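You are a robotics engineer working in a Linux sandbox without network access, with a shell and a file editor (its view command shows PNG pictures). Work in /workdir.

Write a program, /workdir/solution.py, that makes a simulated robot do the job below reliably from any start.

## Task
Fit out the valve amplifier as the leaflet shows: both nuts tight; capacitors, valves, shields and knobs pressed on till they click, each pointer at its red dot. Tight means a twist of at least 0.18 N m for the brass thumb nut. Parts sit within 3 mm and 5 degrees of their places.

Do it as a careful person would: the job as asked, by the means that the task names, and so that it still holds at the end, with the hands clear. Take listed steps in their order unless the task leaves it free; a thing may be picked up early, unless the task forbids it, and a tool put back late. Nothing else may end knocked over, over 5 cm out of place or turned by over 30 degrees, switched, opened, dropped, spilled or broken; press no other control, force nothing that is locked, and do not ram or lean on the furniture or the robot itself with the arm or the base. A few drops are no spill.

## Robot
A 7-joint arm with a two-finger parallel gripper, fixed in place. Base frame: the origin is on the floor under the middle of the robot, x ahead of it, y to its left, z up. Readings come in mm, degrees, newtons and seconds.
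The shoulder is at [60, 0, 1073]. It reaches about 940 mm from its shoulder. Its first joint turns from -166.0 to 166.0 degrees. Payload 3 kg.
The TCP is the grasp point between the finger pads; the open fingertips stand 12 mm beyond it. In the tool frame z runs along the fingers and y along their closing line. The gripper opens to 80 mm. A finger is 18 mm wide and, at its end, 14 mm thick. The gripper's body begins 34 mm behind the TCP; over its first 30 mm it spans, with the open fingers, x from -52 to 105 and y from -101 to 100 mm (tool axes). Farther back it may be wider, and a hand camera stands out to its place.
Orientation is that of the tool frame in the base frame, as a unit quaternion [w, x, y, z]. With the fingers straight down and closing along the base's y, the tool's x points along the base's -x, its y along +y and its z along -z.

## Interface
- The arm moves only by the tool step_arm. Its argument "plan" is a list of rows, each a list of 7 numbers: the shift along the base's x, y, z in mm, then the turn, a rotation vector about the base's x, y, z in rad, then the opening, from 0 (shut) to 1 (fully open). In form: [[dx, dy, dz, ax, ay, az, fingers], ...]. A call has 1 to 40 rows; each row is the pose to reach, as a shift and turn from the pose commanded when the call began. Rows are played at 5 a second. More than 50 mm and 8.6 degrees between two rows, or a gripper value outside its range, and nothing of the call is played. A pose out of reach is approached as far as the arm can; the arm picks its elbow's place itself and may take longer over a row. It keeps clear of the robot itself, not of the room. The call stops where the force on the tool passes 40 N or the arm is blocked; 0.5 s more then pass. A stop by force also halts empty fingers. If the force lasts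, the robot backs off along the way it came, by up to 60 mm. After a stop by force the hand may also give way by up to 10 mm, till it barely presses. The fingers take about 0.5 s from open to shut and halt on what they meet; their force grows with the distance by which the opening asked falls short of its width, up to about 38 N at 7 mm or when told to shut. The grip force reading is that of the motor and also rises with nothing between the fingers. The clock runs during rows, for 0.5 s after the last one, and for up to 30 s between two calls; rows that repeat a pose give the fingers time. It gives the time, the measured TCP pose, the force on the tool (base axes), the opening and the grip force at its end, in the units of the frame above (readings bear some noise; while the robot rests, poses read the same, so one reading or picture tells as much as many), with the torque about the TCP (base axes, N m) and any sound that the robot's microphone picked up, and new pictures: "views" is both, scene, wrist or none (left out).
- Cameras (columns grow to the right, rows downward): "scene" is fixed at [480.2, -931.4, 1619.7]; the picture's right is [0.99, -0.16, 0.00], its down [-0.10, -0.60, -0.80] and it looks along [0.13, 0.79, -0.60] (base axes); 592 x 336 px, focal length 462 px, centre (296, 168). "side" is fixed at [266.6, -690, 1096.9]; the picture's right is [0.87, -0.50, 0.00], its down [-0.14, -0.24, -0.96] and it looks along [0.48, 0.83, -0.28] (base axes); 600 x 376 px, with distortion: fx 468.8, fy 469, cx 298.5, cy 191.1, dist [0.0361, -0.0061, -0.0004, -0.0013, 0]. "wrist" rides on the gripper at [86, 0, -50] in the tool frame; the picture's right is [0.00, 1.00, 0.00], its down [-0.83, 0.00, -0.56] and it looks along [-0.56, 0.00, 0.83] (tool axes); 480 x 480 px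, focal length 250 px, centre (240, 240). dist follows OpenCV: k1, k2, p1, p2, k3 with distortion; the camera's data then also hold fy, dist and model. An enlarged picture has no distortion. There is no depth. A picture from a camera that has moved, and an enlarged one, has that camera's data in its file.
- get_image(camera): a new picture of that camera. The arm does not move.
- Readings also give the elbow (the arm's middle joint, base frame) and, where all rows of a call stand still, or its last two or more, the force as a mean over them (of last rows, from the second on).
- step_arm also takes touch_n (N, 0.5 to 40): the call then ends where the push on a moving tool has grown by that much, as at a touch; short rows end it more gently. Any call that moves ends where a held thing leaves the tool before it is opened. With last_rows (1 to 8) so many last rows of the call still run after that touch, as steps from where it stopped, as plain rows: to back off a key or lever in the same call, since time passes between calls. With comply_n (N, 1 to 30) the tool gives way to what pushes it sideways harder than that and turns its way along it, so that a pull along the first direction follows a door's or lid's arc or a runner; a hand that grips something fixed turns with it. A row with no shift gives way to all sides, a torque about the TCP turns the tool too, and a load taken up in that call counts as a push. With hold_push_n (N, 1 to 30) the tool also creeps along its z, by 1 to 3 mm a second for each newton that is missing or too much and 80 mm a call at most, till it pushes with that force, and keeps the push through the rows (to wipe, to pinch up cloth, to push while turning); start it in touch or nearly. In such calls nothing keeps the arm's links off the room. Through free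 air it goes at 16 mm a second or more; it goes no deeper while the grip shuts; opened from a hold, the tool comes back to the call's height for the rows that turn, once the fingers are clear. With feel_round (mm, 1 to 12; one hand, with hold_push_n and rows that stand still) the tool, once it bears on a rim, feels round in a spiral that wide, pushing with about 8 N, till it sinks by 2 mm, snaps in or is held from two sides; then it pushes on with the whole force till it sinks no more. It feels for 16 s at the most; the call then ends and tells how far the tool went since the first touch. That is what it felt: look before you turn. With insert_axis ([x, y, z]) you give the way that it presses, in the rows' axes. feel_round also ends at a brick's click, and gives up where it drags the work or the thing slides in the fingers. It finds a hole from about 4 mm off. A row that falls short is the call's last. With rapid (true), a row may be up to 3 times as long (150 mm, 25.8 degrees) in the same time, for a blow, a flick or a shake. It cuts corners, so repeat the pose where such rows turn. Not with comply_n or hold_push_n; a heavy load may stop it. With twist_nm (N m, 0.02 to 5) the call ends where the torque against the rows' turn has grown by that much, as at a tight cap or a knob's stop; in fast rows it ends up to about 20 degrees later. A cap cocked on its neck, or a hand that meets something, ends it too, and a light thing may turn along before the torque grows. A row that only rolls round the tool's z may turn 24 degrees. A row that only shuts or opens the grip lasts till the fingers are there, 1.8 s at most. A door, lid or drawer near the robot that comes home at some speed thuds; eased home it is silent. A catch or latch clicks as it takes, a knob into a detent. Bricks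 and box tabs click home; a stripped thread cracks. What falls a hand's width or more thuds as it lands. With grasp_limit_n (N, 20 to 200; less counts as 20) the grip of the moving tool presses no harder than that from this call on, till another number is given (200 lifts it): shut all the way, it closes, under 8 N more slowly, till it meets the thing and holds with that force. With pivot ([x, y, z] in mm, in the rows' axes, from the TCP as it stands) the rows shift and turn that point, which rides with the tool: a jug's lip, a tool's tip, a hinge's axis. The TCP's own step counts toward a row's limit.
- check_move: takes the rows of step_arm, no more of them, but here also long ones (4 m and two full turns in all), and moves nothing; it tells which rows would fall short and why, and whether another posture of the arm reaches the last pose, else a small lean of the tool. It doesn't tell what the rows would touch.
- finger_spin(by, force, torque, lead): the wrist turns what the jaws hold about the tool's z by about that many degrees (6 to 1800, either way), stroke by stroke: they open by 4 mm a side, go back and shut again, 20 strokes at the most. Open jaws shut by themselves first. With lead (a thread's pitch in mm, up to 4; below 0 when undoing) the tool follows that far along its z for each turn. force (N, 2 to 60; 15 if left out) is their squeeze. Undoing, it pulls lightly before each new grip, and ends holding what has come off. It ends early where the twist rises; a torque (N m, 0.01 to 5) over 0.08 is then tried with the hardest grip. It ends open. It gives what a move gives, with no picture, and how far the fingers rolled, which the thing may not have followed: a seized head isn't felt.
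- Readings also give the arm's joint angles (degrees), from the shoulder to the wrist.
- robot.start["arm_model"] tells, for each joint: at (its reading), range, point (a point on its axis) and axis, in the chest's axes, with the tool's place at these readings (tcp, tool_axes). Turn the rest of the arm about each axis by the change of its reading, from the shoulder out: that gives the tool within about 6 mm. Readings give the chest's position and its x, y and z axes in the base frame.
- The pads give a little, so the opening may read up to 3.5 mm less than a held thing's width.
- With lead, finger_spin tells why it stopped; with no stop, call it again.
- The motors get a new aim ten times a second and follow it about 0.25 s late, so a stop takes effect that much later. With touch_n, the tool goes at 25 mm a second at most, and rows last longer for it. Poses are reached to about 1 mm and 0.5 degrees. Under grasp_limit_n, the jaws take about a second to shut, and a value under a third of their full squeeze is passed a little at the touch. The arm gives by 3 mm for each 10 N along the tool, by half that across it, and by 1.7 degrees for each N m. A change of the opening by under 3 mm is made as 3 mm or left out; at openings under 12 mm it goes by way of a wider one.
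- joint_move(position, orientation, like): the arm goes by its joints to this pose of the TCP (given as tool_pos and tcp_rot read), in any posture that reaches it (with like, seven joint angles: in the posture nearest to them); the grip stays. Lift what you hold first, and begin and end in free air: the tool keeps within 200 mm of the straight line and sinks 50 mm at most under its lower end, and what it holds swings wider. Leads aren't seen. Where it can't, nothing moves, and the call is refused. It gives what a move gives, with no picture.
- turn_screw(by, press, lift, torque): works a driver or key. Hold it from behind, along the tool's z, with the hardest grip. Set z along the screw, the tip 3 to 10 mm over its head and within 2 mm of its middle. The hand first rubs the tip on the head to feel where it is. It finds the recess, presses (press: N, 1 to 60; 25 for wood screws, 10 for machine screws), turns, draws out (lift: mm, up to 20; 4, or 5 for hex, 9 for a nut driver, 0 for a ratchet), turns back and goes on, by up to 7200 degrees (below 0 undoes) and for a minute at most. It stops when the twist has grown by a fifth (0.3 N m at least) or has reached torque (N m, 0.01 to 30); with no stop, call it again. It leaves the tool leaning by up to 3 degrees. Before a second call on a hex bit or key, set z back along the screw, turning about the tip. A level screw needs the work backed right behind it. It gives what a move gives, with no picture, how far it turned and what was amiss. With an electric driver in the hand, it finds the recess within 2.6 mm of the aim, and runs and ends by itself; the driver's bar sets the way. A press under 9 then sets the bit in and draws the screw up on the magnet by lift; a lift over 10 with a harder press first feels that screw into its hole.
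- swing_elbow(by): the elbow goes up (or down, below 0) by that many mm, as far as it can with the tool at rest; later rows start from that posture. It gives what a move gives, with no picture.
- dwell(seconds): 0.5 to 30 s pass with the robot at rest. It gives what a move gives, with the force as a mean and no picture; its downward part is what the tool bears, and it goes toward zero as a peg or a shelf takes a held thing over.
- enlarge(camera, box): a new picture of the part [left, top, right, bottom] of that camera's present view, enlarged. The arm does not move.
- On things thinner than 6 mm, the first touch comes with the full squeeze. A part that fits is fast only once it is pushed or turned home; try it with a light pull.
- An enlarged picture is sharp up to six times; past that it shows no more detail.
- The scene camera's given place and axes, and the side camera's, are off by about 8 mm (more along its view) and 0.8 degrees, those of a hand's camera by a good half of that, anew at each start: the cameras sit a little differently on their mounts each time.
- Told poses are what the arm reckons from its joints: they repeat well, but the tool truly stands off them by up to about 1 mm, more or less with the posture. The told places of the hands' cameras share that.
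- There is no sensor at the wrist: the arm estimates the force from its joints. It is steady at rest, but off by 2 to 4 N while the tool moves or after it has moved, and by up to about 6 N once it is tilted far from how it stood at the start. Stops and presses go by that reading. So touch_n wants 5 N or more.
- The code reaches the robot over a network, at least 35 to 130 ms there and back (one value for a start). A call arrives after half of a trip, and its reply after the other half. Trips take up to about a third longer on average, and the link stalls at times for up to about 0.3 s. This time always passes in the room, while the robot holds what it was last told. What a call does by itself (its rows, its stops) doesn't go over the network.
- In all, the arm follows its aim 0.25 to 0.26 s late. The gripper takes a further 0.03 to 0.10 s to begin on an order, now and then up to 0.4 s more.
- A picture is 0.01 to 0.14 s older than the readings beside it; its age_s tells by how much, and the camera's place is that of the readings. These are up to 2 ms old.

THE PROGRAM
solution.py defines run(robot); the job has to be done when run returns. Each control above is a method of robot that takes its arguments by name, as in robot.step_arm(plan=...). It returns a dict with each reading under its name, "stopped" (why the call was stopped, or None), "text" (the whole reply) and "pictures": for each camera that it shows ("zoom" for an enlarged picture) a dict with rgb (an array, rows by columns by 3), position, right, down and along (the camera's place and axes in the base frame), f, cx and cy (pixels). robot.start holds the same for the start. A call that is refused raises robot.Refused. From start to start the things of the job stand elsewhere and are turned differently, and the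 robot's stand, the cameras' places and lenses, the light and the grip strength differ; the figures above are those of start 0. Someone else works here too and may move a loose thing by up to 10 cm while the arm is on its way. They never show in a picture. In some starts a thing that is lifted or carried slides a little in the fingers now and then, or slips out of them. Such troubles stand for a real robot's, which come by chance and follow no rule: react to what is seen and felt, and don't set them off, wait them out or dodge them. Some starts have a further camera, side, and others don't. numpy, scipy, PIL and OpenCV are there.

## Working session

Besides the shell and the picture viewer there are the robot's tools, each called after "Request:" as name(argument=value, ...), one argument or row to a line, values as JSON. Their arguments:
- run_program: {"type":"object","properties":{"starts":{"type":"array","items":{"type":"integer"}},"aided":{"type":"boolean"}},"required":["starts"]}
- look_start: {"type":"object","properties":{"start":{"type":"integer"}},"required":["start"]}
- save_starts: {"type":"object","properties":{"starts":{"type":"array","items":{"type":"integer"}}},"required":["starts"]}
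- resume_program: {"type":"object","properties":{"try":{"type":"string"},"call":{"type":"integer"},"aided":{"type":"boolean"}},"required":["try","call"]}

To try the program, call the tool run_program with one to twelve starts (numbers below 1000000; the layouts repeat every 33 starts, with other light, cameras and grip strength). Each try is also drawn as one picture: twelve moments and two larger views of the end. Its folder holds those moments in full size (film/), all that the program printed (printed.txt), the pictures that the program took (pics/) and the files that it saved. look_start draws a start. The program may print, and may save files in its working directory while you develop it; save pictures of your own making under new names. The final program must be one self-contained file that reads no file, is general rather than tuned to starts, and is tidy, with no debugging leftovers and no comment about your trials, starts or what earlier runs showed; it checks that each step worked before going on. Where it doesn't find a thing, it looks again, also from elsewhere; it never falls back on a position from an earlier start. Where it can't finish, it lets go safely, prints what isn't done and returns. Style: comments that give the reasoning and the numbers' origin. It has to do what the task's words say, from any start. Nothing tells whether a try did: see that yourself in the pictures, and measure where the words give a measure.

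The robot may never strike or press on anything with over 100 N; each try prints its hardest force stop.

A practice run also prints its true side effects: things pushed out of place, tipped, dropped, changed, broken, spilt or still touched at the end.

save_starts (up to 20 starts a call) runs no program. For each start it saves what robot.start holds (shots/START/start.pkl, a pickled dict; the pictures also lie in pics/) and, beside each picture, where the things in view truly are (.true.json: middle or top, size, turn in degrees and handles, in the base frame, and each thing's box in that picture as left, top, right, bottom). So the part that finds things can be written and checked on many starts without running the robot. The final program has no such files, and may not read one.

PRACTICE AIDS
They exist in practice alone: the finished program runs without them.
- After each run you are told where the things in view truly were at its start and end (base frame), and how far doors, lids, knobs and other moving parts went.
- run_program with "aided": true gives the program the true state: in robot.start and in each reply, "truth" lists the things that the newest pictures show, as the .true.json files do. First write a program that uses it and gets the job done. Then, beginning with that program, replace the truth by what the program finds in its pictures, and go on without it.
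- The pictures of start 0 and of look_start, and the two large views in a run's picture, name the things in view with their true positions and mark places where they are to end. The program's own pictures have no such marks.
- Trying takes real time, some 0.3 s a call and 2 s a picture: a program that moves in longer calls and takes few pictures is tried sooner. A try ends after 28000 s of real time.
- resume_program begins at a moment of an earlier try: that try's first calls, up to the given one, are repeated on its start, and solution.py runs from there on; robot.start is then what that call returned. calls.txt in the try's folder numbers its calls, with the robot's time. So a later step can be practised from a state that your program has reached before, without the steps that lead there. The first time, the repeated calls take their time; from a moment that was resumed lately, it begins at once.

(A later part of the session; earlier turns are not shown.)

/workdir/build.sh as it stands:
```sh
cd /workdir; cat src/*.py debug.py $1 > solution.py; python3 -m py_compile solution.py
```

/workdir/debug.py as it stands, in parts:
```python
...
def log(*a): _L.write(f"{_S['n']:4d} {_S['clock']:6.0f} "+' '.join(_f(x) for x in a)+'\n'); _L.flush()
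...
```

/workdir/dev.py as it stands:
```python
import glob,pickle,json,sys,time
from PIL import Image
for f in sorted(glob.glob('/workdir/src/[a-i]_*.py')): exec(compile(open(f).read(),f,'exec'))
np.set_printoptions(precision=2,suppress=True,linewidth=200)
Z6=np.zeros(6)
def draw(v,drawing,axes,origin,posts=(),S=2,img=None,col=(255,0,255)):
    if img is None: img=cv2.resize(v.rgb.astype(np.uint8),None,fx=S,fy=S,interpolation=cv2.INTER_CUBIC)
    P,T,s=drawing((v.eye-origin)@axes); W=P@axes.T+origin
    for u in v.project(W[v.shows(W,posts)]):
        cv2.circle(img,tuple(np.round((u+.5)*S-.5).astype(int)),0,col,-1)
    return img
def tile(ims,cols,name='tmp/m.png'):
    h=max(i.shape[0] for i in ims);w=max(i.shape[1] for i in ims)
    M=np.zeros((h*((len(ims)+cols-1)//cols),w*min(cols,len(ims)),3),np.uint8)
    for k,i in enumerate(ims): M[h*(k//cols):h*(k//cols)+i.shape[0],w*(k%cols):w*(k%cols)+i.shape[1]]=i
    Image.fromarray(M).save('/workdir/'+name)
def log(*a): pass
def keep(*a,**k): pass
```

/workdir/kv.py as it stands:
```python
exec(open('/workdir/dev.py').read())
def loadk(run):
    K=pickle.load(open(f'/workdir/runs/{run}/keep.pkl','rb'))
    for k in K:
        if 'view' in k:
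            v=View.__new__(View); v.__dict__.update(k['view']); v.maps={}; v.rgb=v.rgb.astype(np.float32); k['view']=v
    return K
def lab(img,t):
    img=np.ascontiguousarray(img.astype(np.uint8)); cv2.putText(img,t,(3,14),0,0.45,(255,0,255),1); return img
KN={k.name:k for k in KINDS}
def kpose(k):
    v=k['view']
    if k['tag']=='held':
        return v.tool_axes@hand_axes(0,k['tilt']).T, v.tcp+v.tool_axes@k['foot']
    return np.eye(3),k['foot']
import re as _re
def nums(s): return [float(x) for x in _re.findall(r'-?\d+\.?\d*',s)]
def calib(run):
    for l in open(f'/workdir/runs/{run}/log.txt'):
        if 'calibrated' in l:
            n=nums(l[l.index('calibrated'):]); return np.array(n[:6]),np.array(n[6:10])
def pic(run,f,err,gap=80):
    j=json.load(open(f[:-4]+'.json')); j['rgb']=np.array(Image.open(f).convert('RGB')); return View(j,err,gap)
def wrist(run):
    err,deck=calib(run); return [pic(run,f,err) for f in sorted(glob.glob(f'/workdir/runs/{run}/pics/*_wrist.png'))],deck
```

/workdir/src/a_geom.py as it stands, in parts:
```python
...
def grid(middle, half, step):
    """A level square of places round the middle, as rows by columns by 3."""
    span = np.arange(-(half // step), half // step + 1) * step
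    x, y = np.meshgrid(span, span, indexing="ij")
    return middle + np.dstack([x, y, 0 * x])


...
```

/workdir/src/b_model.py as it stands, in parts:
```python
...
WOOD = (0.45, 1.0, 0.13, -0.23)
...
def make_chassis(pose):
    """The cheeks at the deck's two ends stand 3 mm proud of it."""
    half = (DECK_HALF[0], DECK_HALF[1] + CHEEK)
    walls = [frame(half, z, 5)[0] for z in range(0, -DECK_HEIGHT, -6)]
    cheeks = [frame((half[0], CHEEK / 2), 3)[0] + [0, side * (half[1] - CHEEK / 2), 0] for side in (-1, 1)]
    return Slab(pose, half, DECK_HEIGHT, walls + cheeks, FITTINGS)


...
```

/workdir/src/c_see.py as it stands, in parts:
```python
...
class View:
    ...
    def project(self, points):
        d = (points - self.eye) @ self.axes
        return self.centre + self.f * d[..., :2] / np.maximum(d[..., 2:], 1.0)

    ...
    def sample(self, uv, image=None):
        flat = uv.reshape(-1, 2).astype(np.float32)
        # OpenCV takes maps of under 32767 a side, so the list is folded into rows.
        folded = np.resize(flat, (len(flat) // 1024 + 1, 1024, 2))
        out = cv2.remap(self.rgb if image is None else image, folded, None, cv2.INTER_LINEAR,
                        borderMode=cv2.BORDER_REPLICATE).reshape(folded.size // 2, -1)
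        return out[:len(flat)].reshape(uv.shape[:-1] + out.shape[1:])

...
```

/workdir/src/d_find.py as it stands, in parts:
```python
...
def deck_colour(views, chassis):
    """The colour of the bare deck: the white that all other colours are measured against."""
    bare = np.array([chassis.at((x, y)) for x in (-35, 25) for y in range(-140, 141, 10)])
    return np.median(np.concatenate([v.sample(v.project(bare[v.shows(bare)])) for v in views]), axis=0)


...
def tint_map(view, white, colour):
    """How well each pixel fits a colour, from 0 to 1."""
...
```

```bash
cd /workdir; cat runs/052_start57/printed.txt; grep "pointer off\|TROUBLE\|DONE\|CLINGS\|pressed" runs/052_start57/log.txt | cut -c1-160; grep -n "40 N\|force on the tool passed\|stopped" runs/052_start57/raw.txt | grep -v "as much as was asked" | cut -c1-400
```

```text
  14   1129 pressed 4.50 False
  24   1148 pressed top 0.80 True
  27   1155 pointer off -1.63 0 -19.14 12.86
  27   1155 DONE knob (-66, -131)
  40   1188 pressed 5.19 False
  50   1206 pressed top 0.59 True
  53   1214 pointer off 33.37 -10 36.27 68.27
  62   1234 pointer off 1.58 -10 36.27 68.27
  62   1234 DONE knob (-66, -83)
  76   1275 pressed 3.66 True
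  83   1288 pointer off -43.37 -25 21.59 43.59
  92   1307 pointer off -21.13 -25 21.59 43.59
 101   1326 pointer off -2.59 -25 21.59 43.59
 110   1341 pointer off -0.16 -25 21.59 43.59
 110   1341 DONE knob (-66, -35)
1:1 1096.9 step_arm {'views': 'wrist'} [558.6, 272.2, 880.8] F[-0.3, 2.8, -3.3] T[-0.35, 0.18, 0.07] g0.0 j[15.4, 19.8, 13.2, 123.5, -7.5, 37.4, 0.3] ['stops so far: 1, the hardest at 40 N']
2:2 1102.7 step_arm {} [484.4, -91.4, 794.6] F[0.1, 0.6, -0.2] T[-0.14, 0.24, -0.05] g36.1 j[-9.0, 16.6, -2.6, 148.8, 2.8, 14.5, -56.9] ['stops so far: 1, the hardest at 40 N']
4:4 1107.3 step_arm {} [483.5, -91.0, 794.6] F[-1.4, 2.7, 0.5] T[-0.48, -0.04, -0.1] g36.1 j[-9.0, 16.5, -2.6, 149.0, 2.8, 14.4, -54.9] ['stops so far: 1, the hardest at 40 N']
6:6 1108.9 step_arm {} [483.9, -90.9, 783.9] F[-0.3, 3.1, 0.5] T[-0.35, 0.22, 0.03] g36.1 j[-9.2, 18.5, -2.2, 148.5, 3.0, 12.9, -55.1] ['stops so far: 1, the hardest at 40 N']
7:7 1111.3 step_arm {'touch_n': 7} [483.9, -91.1, 764.2] F[-0.2, 1.9, 0.7] T[-0.42, 0.11, -0.01] g36.1 j[-9.8, 22.3, -1.7, 147.5, 3.3, 10.2, -55.4] ['stops so far: 1, the hardest at 40 N']
8:8 1113.1 step_arm {} [483.9, -91.1, 764.2] F[0.0, 2.0, 0.7] T[-0.43, 0.13, -0.01] g23.3 j[-9.7, 22.3, -1.7, 147.5, 3.3, 10.2, -55.4] ['stops so far: 1, the hardest at 40 N']
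9:9 1119.4 step_arm {'views': 'wrist'} [561.8, 16.5, 920.5] F[-0.6, -0.7, -2.4] T[-0.17, -0.04, 0.01] g23.3 j[-1.5, 5.6, 3.4, 136.5, -0.4, 37.8, 5.3] ['stops so far: 1, the hardest at 40 N']
10:10 1122.3 step_arm {} [562.0, 16.1, 836.1] F[-0.1, 1.5, -0.1] T[-0.32, 0.24, 0.05] g23.3 j[-1.2, 16.9, 2.8, 137.0, -1.7, 26.0, 6.1] ['stops so far: 1, the hardest at 40 N']
12:12 1126.7 step_arm {'hold_push_n': 14, 'insert_axis': [0, 0, -1]} [563.2, 16.3, 815.9] F[-1.9, 1.4, 13.1] T[-0.38, 0.0, 0.08] g23.3 j[-1.0, 20.1, 2.6, 136.3, -2.0, 23.6, 6.3] ['stops so far: 1, the hardest at 40 N']
13:13 1127.9 step_arm {} [562.6, 15.9, 815.8] F[-0.1, 1.9, 5.4] T[-0.3, 0.11, 0.1] g23.3 j[-1.1, 20.1, 2.6, 136.3, -1.9, 23.9, 6.2] ['stops so far: 1, the hardest at 40 N']
14:14 1129.2 step_arm {} [562.6, 16.0, 815.9] F[-0.1, 1.5, 2.7] T[-0.27, 0.17, 0.06] g23.3 j[-1.1, 20.0, 2.6, 136.2, -1.9, 24.0, 6.2] ['stops so far: 1, the hardest at 40 N']
15:15 1130.6 step_arm {} [562.6, 16.0, 815.9] F[-0.3, 1.5, 2.1] T[-0.36, 0.23, 0.08] g34.3 j[-1.1, 20.0, 2.6, 136.2, -1.9, 24.0, 6.2] ['stops so far: 1, the hardest at 40 N']
16:16 1133.4 step_arm {'touch_n': 7} [562.4, 15.7, 843.7] F[-0.5, 2.7, -2.8] T[-0.4, 0.2, 0.04] g34.3 j[-1.3, 15.9, 2.9, 136.8, -1.4, 27.7, 5.9] ['stops so far: 1, the hardest at 40 N']
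17:17 1134.8 step_arm {} [562.4, 15.7, 843.7] F[-0.5, 2.6, -2.8] T[-0.4, 0.2, 0.04] g15.4 j[-1.3, 15.9, 2.9, 136.8, -1.4, 27.6, 5.9] ['stops so far: 1, the hardest at 40 N']
18:18 1136.3 step_arm {} [562.4, 15.7, 843.7] F[-0.5, 2.7, -2.7] T[-0.41, 0.21, 0.04] g36.3 j[-1.3, 15.9, 2.9, 136.8, -1.4, 27.6, 5.9] ['stops so far: 1, the hardest at 40 N']
20:20 1140.5 step_arm {} [562.1, 16.3, 845.0] F[0.4, 2.4, -0.1] T[-0.34, 0.3, 0.06] g0.0 j[-1.7, 15.7, 3.3, 137.0, -2.3, 27.3, -2.9] ['stops so far: 1, the hardest at 40 N']
22:22 1145.1 step_arm {'hold_push_n': 30, 'insert_axis': [0, 0, -1]} [561.7, 16.7, 827.7] F[-11.6, 0.9, 30.6] T[-0.34, 0.5, 0.0] g0.0 j[-1.5, 18.3, 3.1, 136.7, -2.7, 24.9, -2.7] ['heard: snap', 'stops so far: 1, the hardest at 40 N']
23:23 1146.4 step_arm {} [561.8, 16.7, 827.7] F[-3.7, 1.3, 10.1] T[-0.34, 0.35, -0.02] g0.0 j[-1.5, 18.2, 3.1, 136.8, -2.6, 25.1, -2.7] ['stops so far: 1, the hardest at 40 N']
24:24 1147.6 step_arm {} [561.8, 16.7, 827.8] F[-1.1, 0.7, 2.5] T[-0.36, 0.29, -0.02] g0.0 j[-1.5, 18.2, 3.1, 136.8, -2.6, 25.1, -2.7] ['stops so far: 1, the hardest at 40 N']
25:25 1149.6 step_arm {} [562.2, 16.6, 844.0] F[-0.9, 2.5, -0.9] T[-0.52, 0.16, -0.13] g0.0 j[-1.6, 15.8, 3.3, 137.0, -2.3, 27.2, -2.9] ['stops so far: 1, the hardest at 40 N']
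26:26 1154.6 step_arm {} [562.0, 16.2, 842.1] F[-1.0, 1.5, 0.8] T[-0.39, 0.1, 0.09] g36.1 j[-1.0, 16.1, 2.7, 137.0, -2.0, 26.9, 6.0] ['stops so far: 1, the hardest at 40 N']
28:28 1159.9 step_arm {} [484.8, -162.7, 794.6] F[-0.6, 2.2, 2.1] T[-0.34, 0.16, -0.04] g36.1 j[-15.2, 18.6, -3.9, 147.6, 10.8, 9.0, -13.1] ['stops so far: 1, the hardest at 40 N']
30:30 1165.0 step_arm {} [485.7, -163.0, 794.1] F[-0.1, 2.3, 0.4] T[-0.45, 0.31, -0.04] g36.1 j[-14.5, 18.7, -3.9, 146.9, 18.7, 10.2, -39.4] ['stops so far: 1, the hardest at 40 N']
32:32 1166.5 step_arm {} [486.8, -163.2, 784.1] F[-1.0, 2.6, -0.5] T[-0.45, 0.14, 0.02] g36.1 j[-15.4, 20.7, -2.8, 146.2, 19.5, 9.0, -40.1] ['stops so far: 1, the hardest at 40 N']
33:33 1169.0 step_arm {'touch_n': 7} [486.2, -163.5, 764.7] F[-0.6, 1.9, 0.4] T[-0.38, 0.06, 0.0] g36.1 j[-17.4, 24.2, -0.5, 145.2, 20.8, 6.3, -41.5] ['stops so far: 1, the hardest at 40 N']
34:34 1170.6 step_arm {} [486.5, -163.4, 764.9] F[-1.1, 1.9, -0.3] T[-0.37, 0.01, -0.03] g23.1 j[-16.1, 24.2, -1.8, 145.1, 20.1, 6.7, -40.6] ['stops so far: 1, the hardest at 40 N']
35:35 1178.3 step_arm {'views': 'wrist'} [562.0, 64.0, 921.2] F[-0.7, 0.9, -0.6] T[-0.27, 0.08, -0.04] g23.1 j[5.2, 5.0, 1.6, 138.3, 6.1, 33.2, -50.5] ['stops so far: 1, the hardest at 40 N']
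36:36 1181.2 step_arm {} [561.2, 64.5, 835.6] F[-0.3, 0.6, -0.3] T[-0.24, 0.11, 0.08] g23.1 j[4.8, 16.8, 2.5, 138.7, 7.7, 21.0, -52.2] ['stops so far: 1, the hardest at 40 N']
38:38 1185.6 step_arm {'hold_push_n': 14, 'insert_axis': [0, 0, -1]} [562.6, 64.1, 816.6] F[-3.1, 1.8, 14.2] T[-0.36, 0.19, -0.06] g23.1 j[4.4, 19.9, 2.9, 138.1, 8.0, 18.2, -52.7] ['stops so far: 1, the hardest at 40 N']
39:39 1186.8 step_arm {} [562.2, 64.2, 816.9] F[-0.6, 1.2, 3.2] T[-0.38, 0.05, -0.05] g23.1 j[4.5, 19.8, 2.8, 138.1, 7.8, 18.5, -52.5] ['stops so far: 1, the hardest at 40 N']
40:40 1188.0 step_arm {} [562.3, 64.2, 816.9] F[-0.4, 1.4, 3.2] T[-0.4, 0.05, -0.05] g23.1 j[4.5, 19.8, 2.8, 138.1, 7.8, 18.5, -52.5] ['stops so far: 1, the hardest at 40 N']
41:41 1189.4 step_arm {} [561.5, 64.2, 816.2] F[-0.8, 1.2, -0.2] T[-0.35, 0.2, -0.09] g34.1 j[4.5, 19.8, 2.8, 138.2, 7.8, 18.4, -52.6] ['stops so far: 1, the hardest at 40 N']
42:42 1192.3 step_arm {'touch_n': 7} [561.8, 64.2, 844.2] F[-0.9, 0.7, -3.3] T[-0.17, 0.1, -0.14] g34.1 j[4.6, 15.5, 2.6, 138.7, 7.3, 22.2, -51.9] ['stops so far: 1, the hardest at 40 N']
43:43 1193.7 step_arm {} [561.8, 64.2, 844.2] F[-0.8, 0.7, -3.5] T[-0.17, 0.1, -0.14] g15.2 j[4.5, 15.5, 2.6, 138.7, 7.3, 22.2, -51.9] ['stops so far: 1, the hardest at 40 N']
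44:44 1195.1 step_arm {} [561.8, 64.1, 844.2] F[-1.0, 0.6, -3.3] T[-0.15, 0.08, -0.14] g36.1 j[4.5, 15.5, 2.6, 138.7, 7.3, 22.2, -51.9] ['stops so far: 1, the hardest at 40 N']
46:46 1199.4 step_arm {} [561.0, 63.6, 844.1] F[-1.3, 2.0, -0.3] T[-0.33, -0.09, 0.06] g0.0 j[6.3, 16.1, 0.9, 136.3, -0.7, 27.9, -34.7] ['stops so far: 1, the hardest at 40 N']
48:48 1204.0 step_arm {'hold_push_n': 30, 'insert_axis': [0, 0, -1]} [560.8, 63.6, 827.5] F[-12.3, 0.3, 30.3] T[-0.39, 0.26, 0.0] g0.0 j[6.3, 18.6, 0.9, 136.0, -0.8, 25.5, -34.6] ['heard: snap', 'stops so far: 1, the hardest at 40 N']
49:49 1205.2 step_arm {} [560.9, 63.6, 827.6] F[-3.6, 1.7, 9.1] T[-0.37, 0.14, 0.01] g0.0 j[6.2, 18.5, 0.9, 136.1, -0.9, 25.6, -34.6] ['stops so far: 1, the hardest at 40 N']
50:50 1206.4 step_arm {} [560.9, 63.7, 827.6] F[-1.4, 1.9, 2.3] T[-0.37, 0.08, 0.0] g0.0 j[6.2, 18.5, 0.9, 136.1, -0.9, 25.7, -34.6] ['stops so far: 1, the hardest at 40 N']
51:51 1208.4 step_arm {} [561.7, 64.4, 845.3] F[-0.6, 1.7, -4.4] T[-0.38, 0.11, -0.13] g0.0 j[6.2, 16.1, 1.1, 136.1, -0.8, 28.1, -34.6] ['stops so far: 1, the hardest at 40 N']
52:52 1214.1 step_arm {} [561.4, 64.9, 843.4] F[-0.9, 1.6, 2.3] T[-0.45, 0.12, -0.04] g36.1 j[1.9, 15.4, 5.7, 140.4, 19.0, 18.0, -62.8] ['stops so far: 1, the hardest at 40 N']
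54:54 1216.3 step_arm {} [561.3, 64.4, 835.1] F[-0.7, 1.8, 0.8] T[-0.33, 0.18, -0.11] g36.1 j[-2.3, 17.0, 9.1, 138.7, 17.6, 20.7, -78.4] ['stops so far: 1, the hardest at 40 N']
55:55 1218.7 step_arm {'touch_n': 7} [561.1, 64.2, 814.5] F[0.7, 0.2, 0.4] T[-0.14, 0.2, 0.04] g36.1 j[-2.7, 20.3, 9.6, 138.2, 18.1, 18.0, -79.2] ['stops so far: 1, the hardest at 40 N']
56:56 1220.4 step_arm {} [561.6, 64.0, 814.7] F[0.3, 0.1, 0.4] T[-0.05, 0.09, -0.02] g23.1 j[-2.7, 20.3, 9.6, 138.2, 18.1, 18.0, -79.2] ['stops so far: 1, the hardest at 40 N']
57:57 1227.0 step_arm {'twist_nm': 0.3} [561.4, 64.0, 814.7] F[-1.0, 2.8, 0.7] T[-0.45, 0.0, -0.12] g23.1 j[8.1, 19.9, 0.9, 140.4, 21.5, 11.7, -48.2] ['stops so far: 1, the hardest at 40 N']
58:58 1228.4 step_arm {} [561.4, 64.1, 814.7] F[-0.9, 3.0, 0.8] T[-0.48, 0.01, -0.14] g34.1 j[8.1, 19.9, 0.9, 140.4, 21.5, 11.7, -48.2] ['stops so far: 1, the hardest at 40 N']
59:59 1231.2 step_arm {'touch_n': 7} [561.5, 64.4, 842.4] F[0.3, 2.1, -3.8] T[-0.26, 0.2, -0.13] g34.1 j[9.6, 15.4, -1.1, 141.3, 19.0, 15.3, -45.8] ['stops so far: 1, the hardest at 40 N']
60:60 1232.7 step_arm {} [561.5, 64.4, 842.4] F[0.5, 2.0, -3.9] T[-0.26, 0.22, -0.12] g15.2 j[9.6, 15.4, -1.1, 141.3, 19.0, 15.3, -45.8] ['stops so far: 1, the hardest at 40 N']
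61:61 1233.9 step_arm {} [561.5, 64.4, 842.4] F[0.3, 2.1, -3.7] T[-0.27, 0.21, -0.12] g36.3 j[9.6, 15.4, -1.1, 141.3, 19.0, 15.3, -45.8] ['stops so far: 1, the hardest at 40 N']
63:63 1241.1 step_arm {} [487.3, -235.7, 795.0] F[-1.7, 0.9, 1.2] T[-0.33, 0.08, -0.1] g36.3 j[-13.2, 23.3, -16.0, 135.6, 59.4, 29.7, -128.2] ['stops so far: 1, the hardest at 40 N']
65:65 1249.7 step_arm {} [487.4, -234.5, 794.6] F[0.7, 1.6, 1.2] T[-0.49, 0.21, -0.06] g36.3 j[-13.2, 28.4, -16.0, 123.7, 13.6, 49.6, -182.9] ['stops so far: 1, the hardest at 40 N']
67:67 1251.2 step_arm {} [487.4, -234.7, 785.1] F[-1.1, 0.7, 0.3] T[-0.31, 0.02, 0.1] g36.3 j[-13.5, 29.7, -15.5, 123.4, 14.0, 48.7, -183.2] ['stops so far: 1, the hardest at 40 N']
68:68 1253.6 step_arm {'touch_n': 7} [487.2, -234.5, 764.5] F[0.5, 1.3, 2.1] T[-0.38, 0.14, 0.02] g36.3 j[-14.2, 32.5, -14.5, 122.7, 14.9, 46.6, -183.8] ['stops so far: 1, the hardest at 40 N']
69:69 1254.9 step_arm {} [487.2, -234.5, 764.5] F[0.4, 1.4, 2.0] T[-0.39, 0.14, 0.02] g23.3 j[-14.2, 32.5, -14.5, 122.7, 14.9, 46.6, -183.8] ['stops so far: 1, the hardest at 40 N']
70:70 1263.7 step_arm {} [560.6, 112.9, 921.0] F[-0.1, -0.4, 0.3] T[-0.26, 0.24, -0.14] g23.3 j[12.5, 4.0, 2.0, 144.8, 31.7, 14.8, -53.3] ['stops so far: 1, the hardest at 40 N']
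71:71 1264.9 step_arm {'views': 'wrist'} [560.6, 112.6, 921.1] F[-0.2, -0.5, 0.3] T[-0.24, 0.22, -0.16] g23.3 j[12.5, 4.0, 2.0, 144.7, 31.7, 14.9, -53.4] ['stops so far: 1, the hardest at 40 N']
72:72 1267.7 step_arm {} [561.0, 112.0, 835.9] F[-0.6, 0.5, 1.6] T[-0.33, 0.15, -0.04] g23.3 j[8.6, 18.2, 9.5, 140.4, 54.6, 4.8, -74.5] ['stops so far: 1, the hardest at 40 N']
74:74 1272.3 step_arm {'hold_push_n': 14, 'insert_axis': [0, 0, -1]} [561.5, 112.6, 815.0] F[-2.6, 2.6, 14.0] T[-0.38, 0.2, 0.0] g23.3 j[4.3, 22.3, 14.5, 138.4, 59.7, 1.7, -80.4] ['heard: snap', 'stops so far: 1, the hardest at 40 N']
75:75 1273.6 step_arm {} [561.6, 112.7, 815.0] F[-1.4, 1.9, 4.2] T[-0.39, 0.11, 0.0] g23.3 j[4.5, 22.2, 14.3, 138.4, 59.4, 1.8, -80.1] ['stops so far: 1, the hardest at 40 N']
76:76 1274.8 step_arm {} [561.6, 112.7, 815.0] F[-0.4, 2.0, 2.1] T[-0.4, 0.1, -0.01] g23.3 j[4.7, 22.2, 14.1, 138.5, 59.2, 1.9, -79.9] ['stops so far: 1, the hardest at 40 N']
77:77 1276.2 step_arm {} [561.5, 112.6, 814.0] F[-0.3, 1.6, -0.4] T[-0.3, 0.19, 0.04] g34.3 j[4.5, 22.4, 14.3, 138.4, 59.5, 1.8, -80.2] ['stops so far: 1, the hardest at 40 N']
78:78 1279.1 step_arm {'touch_n': 7} [561.9, 112.4, 842.6] F[-1.4, 1.4, -1.2] T[-0.19, 0.08, -0.2] g34.3 j[9.3, 17.1, 8.6, 140.8, 52.5, 5.5, -72.4] ['stops so far: 1, the hardest at 40 N']
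79:79 1280.5 step_arm {} [561.9, 112.3, 842.6] F[-1.4, 1.3, -1.2] T[-0.19, 0.07, -0.2] g15.4 j[9.3, 17.1, 8.6, 140.8, 52.5, 5.5, -72.4] ['stops so far: 1, the hardest at 40 N']
80:80 1281.9 step_arm {} [561.9, 112.3, 842.6] F[-1.3, 1.1, -1.2] T[-0.18, 0.09, -0.2] g36.3 j[9.3, 17.1, 8.6, 140.8, 52.5, 5.5, -72.4] ['stops so far: 1, the hardest at 40 N']
82:82 1288.3 step_arm {} [561.2, 111.7, 842.7] F[-1.6, 0.7, -0.2] T[-0.29, 0.04, -0.14] g36.3 j[6.6, 18.5, 13.9, 137.5, 80.9, 1.6, -94.3] ['stops so far: 1, the hardest at 40 N']
84:84 1290.2 step_arm {} [560.4, 113.1, 835.4] F[-1.5, 1.5, 0.0] T[-0.28, 0.08, -0.19] g36.3 j[7.1, 21.8, 16.1, 133.5, 95.3, -5.8, -97.9] ['stops so far: 1, the hardest at 40 N']
85:85 1292.7 step_arm {'touch_n': 7} [560.6, 112.9, 815.0] F[-1.5, 0.7, 1.2] T[-0.24, 0.2, -0.12] g36.3 j[14.6, 25.0, 7.7, 129.2, 110.2, -3.3, -112.1] ['stops so far: 1, the hardest at 40 N']
86:86 1294.3 step_arm {} [560.5, 112.1, 814.5] F[1.2, -0.4, 0.4] T[-0.38, 0.13, -0.07] g23.1 j[16.4, 24.9, 5.5, 129.0, 113.0, -2.4, -114.6] ['stops so far: 1, the hardest at 40 N']
87:87 1300.3 step_arm {'twist_nm': 0.3} [560.6, 112.0, 814.5] F[0.3, 0.0, 0.2] T[-0.56, -0.05, -0.22] g23.1 j[10.7, 22.1, 7.6, 134.8, 87.2, 7.8, -111.8] ['stops so far: 1, the hardest at 40 N']
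88:88 1301.8 step_arm {} [560.2, 112.6, 814.9] F[-1.4, 1.1, -0.3] T[-0.31, -0.03, -0.12] g34.1 j[10.7, 22.0, 7.7, 134.9, 86.9, 8.0, -112.0] ['stops so far: 1, the hardest at 40 N']
89:89 1304.6 step_arm {'touch_n': 7} [560.3, 112.5, 843.0] F[-0.5, -0.4, -1.5] T[-0.16, 0.12, -0.14] g34.1 j[12.1, 17.1, 6.0, 138.0, 77.4, 9.2, -102.0] ['stops so far: 1, the hardest at 40 N']
90:90 1306.0 step_arm {} [560.3, 112.5, 842.9] F[-0.4, -0.4, -1.7] T[-0.15, 0.12, -0.15] g15.2 j[12.1, 17.1, 6.0, 138.0, 77.4, 9.2, -102.0] ['stops so far: 1, the hardest at 40 N']
91:91 1307.4 step_arm {} [560.3, 112.5, 842.9] F[-0.4, -0.4, -1.7] T[-0.14, 0.12, -0.14] g36.1 j[12.1, 17.1, 6.0, 138.0, 77.4, 9.2, -102.0] ['stops so far: 1, the hardest at 40 N']
93:93 1309.6 step_arm {} [561.1, 112.9, 834.8] F[-2.0, 0.4, 0.1] T[-0.27, -0.01, -0.06] g36.1 j[14.4, 21.2, 8.4, 133.6, 96.2, -3.0, -97.3] ['stops so far: 1, the hardest at 40 N']
94:94 1312.0 step_arm {'touch_n': 7} [561.5, 112.6, 814.8] F[-1.2, 1.9, -1.2] T[-0.42, -0.02, -0.07] g36.1 j[18.5, 24.7, 3.6, 129.8, 109.0, -1.4, -109.9] ['stops so far: 1, the hardest at 40 N']
95:95 1313.7 step_arm {} [561.5, 112.5, 814.8] F[1.0, 0.5, -1.2] T[-0.46, -0.06, -0.08] g23.5 j[18.5, 24.7, 3.5, 129.8, 109.1, -1.4, -110.0] ['stops so far: 1, the hardest at 40 N']
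96:96 1318.7 step_arm {'twist_nm': 0.3} [561.4, 112.6, 814.8] F[-0.2, 0.4, 1.7] T[-0.32, 0.12, -0.09] g23.5 j[11.7, 22.1, 6.6, 134.9, 85.0, 8.2, -109.1] ['stops so far: 1, the hardest at 40 N']
97:97 1320.1 step_arm {} [561.4, 112.6, 814.8] F[-0.1, 0.4, 1.4] T[-0.32, 0.09, -0.08] g33.4 j[11.7, 22.1, 6.6, 134.9, 84.9, 8.2, -109.0] ['stops so far: 1, the hardest at 40 N']
98:98 1323.0 step_arm {'touch_n': 7} [561.1, 112.3, 843.0] F[-1.4, 0.8, -0.9] T[-0.32, 0.04, -0.2] g33.4 j[13.3, 17.1, 4.7, 138.1, 75.8, 9.5, -99.4] ['stops so far: 1, the hardest at 40 N']
99:99 1324.4 step_arm {} [561.1, 112.3, 843.0] F[-1.3, 0.6, -0.9] T[-0.3, 0.06, -0.19] g15.4 j[13.3, 17.1, 4.7, 138.1, 75.8, 9.5, -99.4] ['stops so far: 1, the hardest at 40 N']
100:100 1325.8 step_arm {} [561.1, 112.3, 843.0] F[-1.5, 0.8, -0.8] T[-0.32, 0.04, -0.21] g35.4 j[13.3, 17.1, 4.7, 138.1, 75.8, 9.5, -99.4] ['stops so far: 1, the hardest at 40 N']
102:102 1327.8 step_arm {} [560.5, 112.8, 834.4] F[-0.9, 2.3, -0.2] T[-0.48, 0.1, -0.03] g35.4 j[13.9, 19.8, 7.1, 135.8, 87.9, 2.1, -98.6] ['stops so far: 1, the hardest at 40 N']
103:103 1330.2 step_arm {'touch_n': 7} [560.9, 112.6, 815.2] F[-1.4, 1.5, 2.7] T[-0.46, 0.18, -0.14] g35.4 j[13.6, 23.3, 7.2, 132.7, 97.5, 1.9, -108.7] ['stops so far: 1, the hardest at 40 N']
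104:104 1331.8 step_arm {} [561.1, 112.2, 815.3] F[0.9, 0.0, 2.5] T[-0.49, 0.25, -0.13] g23.1 j[13.6, 23.3, 7.2, 132.6, 97.8, 1.8, -109.0] ['stops so far: 1, the hardest at 40 N']
105:105 1333.9 step_arm {'twist_nm': 0.3} [561.1, 112.2, 815.3] F[1.2, -0.5, 1.1] T[-0.34, 0.28, -0.2] g23.1 j[13.3, 23.0, 7.1, 133.2, 95.3, 3.0, -109.0] ['stops so far: 1, the hardest at 40 N']
106:106 1335.1 step_arm {} [560.8, 112.9, 815.3] F[0.1, 1.7, 0.2] T[-0.4, 0.2, -0.07] g34.1 j[13.2, 23.0, 7.1, 133.3, 94.9, 3.2, -109.1] ['stops so far: 1, the hardest at 40 N']
107:107 1337.9 step_arm {'touch_n': 7} [560.9, 113.1, 843.3] F[-2.4, 1.9, -2.0] T[-0.4, -0.14, -0.24] g34.1 j[14.3, 17.9, 6.0, 137.4, 82.1, 4.0, -95.7] ['stops so far: 1, the hardest at 40 N']
108:108 1339.3 step_arm {} [560.9, 113.1, 843.3] F[-2.4, 2.0, -2.1] T[-0.41, -0.15, -0.24] g15.2 j[14.3, 17.9, 6.0, 137.4, 82.1, 4.0, -95.7] ['stops so far: 1, the hardest at 40 N']
109:109 1340.8 step_arm {} [560.9, 113.1, 843.3] F[-2.4, 1.9, -2.0] T[-0.41, -0.15, -0.24] g36.3 j[14.3, 17.9, 6.0, 137.4, 82.1, 4.0, -95.7] ['stops so far: 1, the hardest at 40 N']
```

```bash
cd /workdir; sh build.sh
```

```text
(no output)
```

Request:
run_program(
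  starts=[58,59,60,61,62,63],
)

```text
start 58: the program ran to its end; ended at 1545 s after 317 calls; force stops 0; side effects: none; picture: runs/053_start58/film.png
truly, at the start (base frame, mm): amplifier chassis middle [644.0, 52.0, 794.0], turned -88.0 degrees; ring transformer middle [733.0, -208.0, 763.0], turned -84.0 degrees; clamp disc middle [654.0, -217.0, 749.0], turned -84.0 degrees; ring transformer middle [745.0, -312.0, 763.0], turned -84.0 degrees; clamp disc middle [665.0, -321.0, 749.0], turned -84.0 degrees; small valve middle [616.0, 452.0, 773.0], turned -90.0 degrees; valve shield middle [548.0, 452.0, 776.0], turned -90.0 degrees; small valve middle [616.0, 380.0, 773.0], turned -90.0 degrees; valve shield middle [548.0, 380.0, 776.0], turned -90.0 degrees; small valve middle [616.0, 308.0, 773.0], turned -90.0 degrees; valve shield middle [548.0, 308.0, 776.0], turned -90.0 degrees; rectifier valve middle [684.0, 452.0, 791.0], turned -90.0 degrees; power valve middle [684.0, 380.0, 786.0], turned -90.0 degrees; power valve middle [684.0, 308.0, 786.0], turned -90.0 degrees; can capacitor middle [752.0, 452.0, 770.0], turned -90.0 degrees; can capacitor middle [752.0, 308.0, 770.0], turned -90.0 degrees
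truly, at the end (base frame, mm): amplifier chassis middle [643.0, 52.0, 794.0], turned -88.0 degrees; ring transformer middle [706.0, -60.0, 810.0], turned -51.0 degrees; clamp disc middle [708.0, -61.0, 832.0], turned -138.0 degrees; ring transformer middle [700.0, 169.0, 810.0], turned -44.0 degrees; clamp disc middle [700.0, 169.0, 832.0], turned -41.0 degrees; small valve middle [616.0, 452.0, 773.0], turned -90.0 degrees; valve shield middle [548.0, 452.0, 776.0], turned -90.0 degrees; small valve middle [616.0, 380.0, 773.0], turned -90.0 degrees; valve shield middle [548.0, 380.0, 776.0], turned -90.0 degrees; small valve middle [616.0, 308.0, 773.0], turned -90.0 degrees; valve shield middle [548.0, 308.0, 776.0], turned -90.0 degrees; rectifier valve middle [684.0, 452.0, 791.0], turned -90.0 degrees; power valve middle [684.0, 380.0, 786.0], turned -90.0 degrees; power valve middle [684.0, 308.0, 786.0], turned -90.0 degrees; can capacitor middle [707.0, 84.0, 817.0], turned -77.0 degrees; can capacitor middle [709.0, 24.0, 817.0], turned -113.0 degrees
Given up: dev budget.
Not fitted: power valve, power valve, rectifier, small valve, small valve, small valve, shield, shield, shield, knob, knob, knob.

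start 59: the program ran to its end; ended at 1275 s after 369 calls; force stops 0; side effects: none; picture: runs/053_start59/film.png
truly, at the start (base frame, mm): amplifier chassis middle [692.0, 4.0, 794.0], turned -89.0 degrees; ring transformer middle [740.0, -253.0, 763.0], turned -85.0 degrees; clamp disc middle [660.0, -259.0, 749.0], turned -85.0 degrees; ring transformer middle [748.0, -357.0, 763.0], turned -85.0 degrees; clamp disc middle [669.0, -363.0, 749.0], turned -85.0 degrees; small valve middle [616.0, 402.0, 773.0], turned -90.0 degrees; valve shield middle [548.0, 402.0, 776.0], turned -90.0 degrees; small valve middle [616.0, 330.0, 773.0], turned -90.0 degrees; valve shield middle [548.0, 330.0, 776.0], turned -90.0 degrees; small valve middle [616.0, 258.0, 773.0], turned -90.0 degrees; valve shield middle [548.0, 258.0, 776.0], turned -90.0 degrees; rectifier valve middle [684.0, 402.0, 791.0], turned -90.0 degrees; power valve middle [684.0, 330.0, 786.0], turned -90.0 degrees; power valve middle [684.0, 258.0, 786.0], turned -90.0 degrees; can capacitor middle [752.0, 402.0, 770.0], turned -90.0 degrees; can capacitor middle [752.0, 258.0, 770.0], turned -90.0 degrees
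truly, at the end (base frame, mm): amplifier chassis middle [691.0, 4.0, 794.0], turned -89.0 degrees; ring transformer middle [752.0, -110.0, 810.0], turned -65.0 degrees; clamp disc middle [754.0, -110.0, 832.0], turned -141.0 degrees; ring transformer middle [750.0, 120.0, 810.0], turned -48.0 degrees; clamp disc middle [749.0, 120.0, 832.0], turned -34.0 degrees; small valve middle [623.0, 128.0, 822.0], turned -175.0 degrees; valve shield middle [623.0, 128.0, 823.0], turned -161.0 degrees; small valve middle [624.0, 75.0, 822.0], turned -164.0 degrees; valve shield middle [624.0, 75.0, 823.0], turned -167.0 degrees; small valve middle [625.0, 22.0, 822.0], turned -104.0 degrees; valve shield middle [625.0, 22.0, 823.0], turned -123.0 degrees; rectifier valve middle [687.0, 78.0, 840.0], turned -127.0 degrees; power valve middle [687.0, 4.0, 834.0], turned -119.0 degrees; power valve middle [689.0, -71.0, 835.0], turned -119.0 degrees; can capacitor middle [755.0, 35.0, 817.0], turned -77.0 degrees; can capacitor middle [757.0, -25.0, 818.0], turned -62.0 degrees
Trouble: the knob is not where it was.
The amplifier is fitted out.

start 60: the program ran to its end; ended at 1206 s after 360 calls; force stops 0; side effects: none; picture: runs/053_start60/film.png
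truly, at the start (base frame, mm): amplifier chassis middle [644.0, 60.0, 794.0], turned -92.0 degrees; ring transformer middle [740.0, -200.0, 763.0], turned -87.0 degrees; clamp disc middle [660.0, -205.0, 749.0], turned -87.0 degrees; ring transformer middle [746.0, -304.0, 763.0], turned -87.0 degrees; clamp disc middle [666.0, -309.0, 749.0], turned -87.0 degrees; small valve middle [616.0, 452.0, 773.0], turned -90.0 degrees; valve shield middle [548.0, 452.0, 776.0], turned -90.0 degrees; small valve middle [616.0, 380.0, 773.0], turned -90.0 degrees; valve shield middle [548.0, 380.0, 776.0], turned -90.0 degrees; small valve middle [616.0, 308.0, 773.0], turned -90.0 degrees; valve shield middle [548.0, 308.0, 776.0], turned -90.0 degrees; rectifier valve middle [684.0, 452.0, 791.0], turned -90.0 degrees; power valve middle [684.0, 380.0, 786.0], turned -90.0 degrees; power valve middle [684.0, 308.0, 786.0], turned -90.0 degrees; can capacitor middle [752.0, 452.0, 770.0], turned -90.0 degrees; can capacitor middle [752.0, 308.0, 770.0], turned -90.0 degrees
truly, at the end (base frame, mm): amplifier chassis middle [644.0, 60.0, 794.0], turned -92.0 degrees; ring transformer middle [699.0, -57.0, 810.0], turned -65.0 degrees; clamp disc middle [700.0, -57.0, 832.0], turned -143.0 degrees; ring transformer middle [707.0, 172.0, 810.0], turned -48.0 degrees; clamp disc middle [708.0, 172.0, 832.0], turned -34.0 degrees; small valve middle [582.0, 188.0, 822.0], turned -170.0 degrees; valve shield middle [582.0, 188.0, 823.0], turned -36.0 degrees; small valve middle [581.0, 135.0, 822.0], turned -176.0 degrees; valve shield middle [580.0, 135.0, 823.0], turned -159.0 degrees; small valve middle [578.0, 82.0, 822.0], turned -101.0 degrees; valve shield middle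 [578.0, 82.0, 823.0], turned -117.0 degrees; rectifier valve middle [642.0, 135.0, 840.0], turned -116.0 degrees; power valve middle [640.0, 60.0, 835.0], turned -117.0 degrees; power valve middle [637.0, -14.0, 835.0], turned -118.0 degrees; can capacitor middle [709.0, 88.0, 817.0], turned -73.0 degrees; can capacitor middle [707.0, 28.0, 817.0], turned -92.0 degrees
The amplifier is fitted out.

start 61: the program ran to its end; ended at 1234 s after 372 calls; force stops 1, the hardest at 42 N; side effects: none; picture: runs/053_start61/film.png
truly, at the start (base frame, mm): amplifier chassis middle [598.0, -6.0, 794.0], turned -90.0 degrees; ring transformer middle [698.0, -258.0, 763.0], turned -90.0 degrees; clamp disc middle [618.0, -258.0, 749.0], turned -90.0 degrees; ring transformer middle [698.0, -362.0, 763.0], turned -90.0 degrees; clamp disc middle [618.0, -362.0, 749.0], turned -90.0 degrees; small valve middle [566.0, 402.0, 773.0], turned -90.0 degrees; valve shield middle [498.0, 402.0, 776.0], turned -90.0 degrees; small valve middle [566.0, 330.0, 773.0], turned -90.0 degrees; valve shield middle [498.0, 330.0, 776.0], turned -90.0 degrees; small valve middle [566.0, 258.0, 773.0], turned -90.0 degrees; valve shield middle [498.0, 258.0, 776.0], turned -90.0 degrees; rectifier valve middle [634.0, 402.0, 791.0], turned -90.0 degrees; power valve middle [634.0, 330.0, 786.0], turned -90.0 degrees; power valve middle [634.0, 258.0, 786.0], turned -90.0 degrees; can capacitor middle [702.0, 402.0, 770.0], turned -90.0 degrees; can capacitor middle [702.0, 258.0, 770.0], turned -90.0 degrees
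truly, at the end (base frame, mm): amplifier chassis middle [597.0, -6.0, 794.0], turned -89.0 degrees; ring transformer middle [658.0, -120.0, 810.0], turned -70.0 degrees; clamp disc middle [659.0, -120.0, 832.0], turned -156.0 degrees; ring transformer middle [657.0, 109.0, 810.0], turned -39.0 degrees; clamp disc middle [657.0, 110.0, 832.0], turned -36.0 degrees; small valve middle [530.0, 119.0, 822.0], turned -164.0 degrees; valve shield middle [530.0, 119.0, 823.0], turned -161.0 degrees; small valve middle [531.0, 66.0, 822.0], turned -168.0 degrees; valve shield middle [531.0, 66.0, 823.0], turned -167.0 degrees; small valve middle [531.0, 13.0, 822.0], turned -106.0 degrees; valve shield middle [531.0, 13.0, 823.0], turned -124.0 degrees; rectifier valve middle [594.0, 70.0, 840.0], turned -128.0 degrees; power valve middle [594.0, -5.0, 835.0], turned -122.0 degrees; power valve middle [594.0, -81.0, 835.0], turned -123.0 degrees; can capacitor middle [662.0, 25.0, 817.0], turned -81.0 degrees; can capacitor middle [663.0, -35.0, 818.0], turned -104.0 degrees
The amplifier is fitted out.

start 62: the program ran to its end; ended at 1370 s after 406 calls; force stops 0; side effects: none; picture: runs/053_start62/film.png
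truly, at the start (base frame, mm): amplifier chassis middle [561.0, 159.0, 794.0], turned -96.0 degrees; ring transformer middle [628.0, -110.0, 763.0], turned -84.0 degrees; clamp disc middle [548.0, -118.0, 749.0], turned -84.0 degrees; ring transformer middle [639.0, -213.0, 763.0], turned -84.0 degrees; clamp disc middle [559.0, -221.0, 749.0], turned -84.0 degrees; small valve middle [516.0, 553.0, 773.0], turned -90.0 degrees; valve shield middle [448.0, 553.0, 776.0], turned -90.0 degrees; small valve middle [516.0, 481.0, 773.0], turned -90.0 degrees; valve shield middle [448.0, 481.0, 776.0], turned -90.0 degrees; small valve middle [516.0, 409.0, 773.0], turned -90.0 degrees; valve shield middle [448.0, 409.0, 776.0], turned -90.0 degrees; rectifier valve middle [584.0, 553.0, 791.0], turned -90.0 degrees; power valve middle [584.0, 481.0, 786.0], turned -90.0 degrees; power valve middle [584.0, 409.0, 786.0], turned -90.0 degrees; can capacitor middle [652.0, 553.0, 770.0], turned -90.0 degrees; can capacitor middle [652.0, 409.0, 770.0], turned -90.0 degrees
truly, at the end (base frame, mm): amplifier chassis middle [560.0, 159.0, 794.0], turned -96.0 degrees; ring transformer middle [610.0, 39.0, 810.0], turned -59.0 degrees; clamp disc middle [609.0, 39.0, 832.0], turned -99.0 degrees; ring transformer middle [632.0, 268.0, 810.0], turned -39.0 degrees; clamp disc middle [632.0, 268.0, 832.0], turned -21.0 degrees; small valve middle [507.0, 290.0, 822.0], turned -47.0 degrees; valve shield middle [507.0, 290.0, 823.0], turned -72.0 degrees; small valve middle [502.0, 237.0, 822.0], turned 179.0 degrees; valve shield middle [502.0, 237.0, 823.0], turned 169.0 degrees; small valve middle [497.0, 185.0, 822.0], turned -107.0 degrees; valve shield middle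 [497.0, 185.0, 823.0], turned -153.0 degrees; rectifier valve middle [564.0, 234.0, 840.0], turned -108.0 degrees; power valve middle [556.0, 160.0, 834.0], turned -112.0 degrees; power valve middle [549.0, 85.0, 835.0], turned -129.0 degrees; can capacitor middle [628.0, 183.0, 817.0], turned 76.0 degrees; can capacitor middle [622.0, 123.0, 817.0], turned -83.0 degrees
Trouble: the arm was stopped on its way (stopped in row 8: the held thing left the tool).
Trouble: the knob is not where it was.
The amplifier is fitted out.

start 63: the program ran to its end; ended at 1188 s after 355 calls; force stops 0; side effects: none; picture: runs/053_start63/film.png
truly, at the start (base frame, mm): amplifier chassis middle [636.0, 78.0, 794.0], turned -90.0 degrees; ring transformer middle [695.0, -195.0, 763.0], turned -82.0 degrees; clamp disc middle [616.0, -206.0, 749.0], turned -82.0 degrees; ring transformer middle [710.0, -297.0, 763.0], turned -82.0 degrees; clamp disc middle [630.0, -309.0, 749.0], turned -82.0 degrees; small valve middle [566.0, 452.0, 773.0], turned -90.0 degrees; valve shield middle [498.0, 452.0, 776.0], turned -90.0 degrees; small valve middle [566.0, 380.0, 773.0], turned -90.0 degrees; valve shield middle [498.0, 380.0, 776.0], turned -90.0 degrees; small valve middle [566.0, 308.0, 773.0], turned -90.0 degrees; valve shield middle [498.0, 308.0, 776.0], turned -90.0 degrees; rectifier valve middle [634.0, 452.0, 791.0], turned -90.0 degrees; power valve middle [634.0, 380.0, 786.0], turned -90.0 degrees; power valve middle [634.0, 308.0, 786.0], turned -90.0 degrees; can capacitor middle [702.0, 452.0, 770.0], turned -90.0 degrees; can capacitor middle [702.0, 308.0, 770.0], turned -90.0 degrees
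truly, at the end (base frame, mm): amplifier chassis middle [635.0, 78.0, 794.0], turned -90.0 degrees; ring transformer middle [695.0, -37.0, 810.0], turned -58.0 degrees; clamp disc middle [694.0, -37.0, 832.0], turned -55.0 degrees; ring transformer middle [695.0, 193.0, 810.0], turned -40.0 degrees; clamp disc middle [696.0, 193.0, 832.0], turned -26.0 degrees; small valve middle [569.0, 203.0, 822.0], turned -174.0 degrees; valve shield middle [569.0, 203.0, 823.0], turned -63.0 degrees; small valve middle [569.0, 150.0, 822.0], turned -171.0 degrees; valve shield middle [569.0, 150.0, 823.0], turned -158.0 degrees; small valve middle [569.0, 97.0, 822.0], turned -99.0 degrees; valve shield middle [569.0, 97.0, 823.0], turned -115.0 degrees; rectifier valve middle [631.0, 153.0, 840.0], turned -113.0 degrees; power valve middle [632.0, 78.0, 835.0], turned -120.0 degrees; power valve middle [632.0, 3.0, 835.0], turned -135.0 degrees; can capacitor middle [700.0, 109.0, 818.0], turned -87.0 degrees; can capacitor middle [699.0, 48.0, 817.0], turned -43.0 degrees
The amplifier is fitted out.
```

```bash
cd /workdir; grep "ring \| found \| tray \|calibrated" runs/053_start58/log.txt | head -34 | cut -c1-150; grep -n "SURVEY" runs/053_start58/log.txt | head -2; grep "inspected\|shown" runs/053_start58/log.txt | head -14 | cut -c1-170
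```

```text
   7     28 calibrated [ -1.82  -4.26 -10.78  -0.18  -0.59   0.14] [642.37  52.44 791.53   2.15] 0.82
   9     37 tray [648.56 381.65 744.96   0.16] 0.89
   9     37 ring rectifier [682.77 309.75 744.96] 0.57 0.38
   9     37 ring rectifier [682.56 381.75 744.96] 0.52 0.32
   9     37 ring rectifier [682.36 453.75 744.96] 0.76 0.57
   9     37 ring power valve [682.77 309.75 744.96] 0.74 0.46
   9     37 ring power valve [682.56 381.75 744.96] 0.75 0.31
   9     37 ring power valve [682.36 453.75 744.96] 0.64 0.06
   9     37 ring small valve [614.77 309.55 744.96] 0.73 0.46
   9     37 ring small valve [614.56 381.55 744.96] 0.65 0.50
   9     37 ring small valve [614.36 453.55 744.96] 0.73 0.56
   9     37 found capacitor [750.66 454.29 744.95] 0.50
   9     37 found capacitor [750.78 309.42 746.01] 0.44
   9     37 found shield [546.64 308.96 745.24] 0.74
   9     37 found shield [546.06 453.05 745.65] 0.74
   9     37 found shield [546.14 380.84 745.94] 0.73
  11     49 tray [659.45 -92.24 744.52  21.16] 0.21
  79    390 bring 13.00 -0.32 None
  92    423 bring 13.00 19.89 None
 139    623 bring 25.00 -0.34 None
 152    652 bring 25.00 19.91 None
 166    685 bring 25.00 -0.35 None
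 183    880 bring 25.00 19.88 None
 201   1078 bring 21.50 7.19 None
 217   1115 bring 14.98 42.48 None
 232   1155 tray [648.32 381.26 745.43   0.21] 0.91
 283   1361 tray [648.45 381.02 745.51   0.27] 0.88
 286   1389 tray [648.36 380.66 745.06   0.22] 0.91
 313   1502 tray [647.92 381.29 745.14   0.18] 0.86
19:  11     49 SURVEY [ 644.36 -267.71  791.53]
65: 101    449 SURVEY [ 644.39 -267.84  791.73]
  20    106 inspected thumb nut [ 598.74 -311.24  751.42] 0.00 -> thumb nut [ 598.4  -311.27  752.4 ] 0.63 23.96 0.72
  20    106    shown 1.00 sunk 0.00
  26    143 inspected thumb nut [ 589.99 -239.26  750.84] 0.00 -> thumb nut [ 590.45 -238.92  752.41] 0.51 17.69 0.76
  26    143    shown 1.00 sunk 0.00
  32    176 inspected clamp disc [ 664.24 -319.04  748.22] 0.00 -> clamp disc [ 663.89 -319.6   748.69] 0.59 -89.49 0.71
  32    176    shown 1.00 sunk 0.00
  38    204 inspected transformer [ 731.88 -206.6   762.57] 0.00 -> transformer [ 731.87 -207.31  762.28] 0.06 69.70 0.70
  38    204    shown 1.00 sunk 0.00
  44    232 inspected transformer [ 744.13 -310.29  762.2 ] 0.00 -> transformer [ 743.66 -310.68  762.21] 0.08 147.17 0.68
  44    232    shown 1.00 sunk 0.00
  50    259 inspected knob [ 530.58 -209.85  753.86] 0.00 -> knob [ 530.93 -209.91  754.68] 0.11 49.69 0.70
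  50    259    shown 1.00 sunk 0.00
  56    288 inspected knob [ 547.15 -353.42  753.94] 0.00 -> knob [ 546.99 -352.85  754.79] 0.16 -32.82 0.72
  56    288    shown 1.00 sunk 0.00
```

```bash
cd /workdir; python3 - <<'E'
exec(open('/workdir/kv.py').read())
V,deck=wrist('053_start58'); ch=make_chassis(deck); w=deck_colour(V[2:8],ch); print(w)
ims=[V[2].rgb.astype(np.uint8),V[8].rgb.astype(np.uint8),V[10].rgb.astype(np.uint8),V[11].rgb.astype(np.uint8)]
ims+=[cv2.cvtColor((255*tint_map(V[k],w,WOOD)).astype(np.uint8),cv2.COLOR_GRAY2RGB) for k in (10,11)]
tile(ims,3)
for k,mid in ((8,[648,345,745]),(10,[640,-280,745]),(10,[640,-450,740])):
    c=V[k].sample(V[k].project(grid(np.array(mid,float),10,5))).reshape(-1,3).mean(0); r=c/w+.03; print(c,r.mean(),np.log(r[0]/r[1]),np.log(r[2]/r[1]))
E
```

```text
[254.82 254.87 254.66]
[254.56 254.54 206.2 ] 0.9657938 0.00028081765 -0.2029882
[254.71 254.68 203.88] 0.9631269 0.00029392692 -0.21444087
[206.3  212.08 176.57] 0.8083396 -0.0264746 -0.17545734
```

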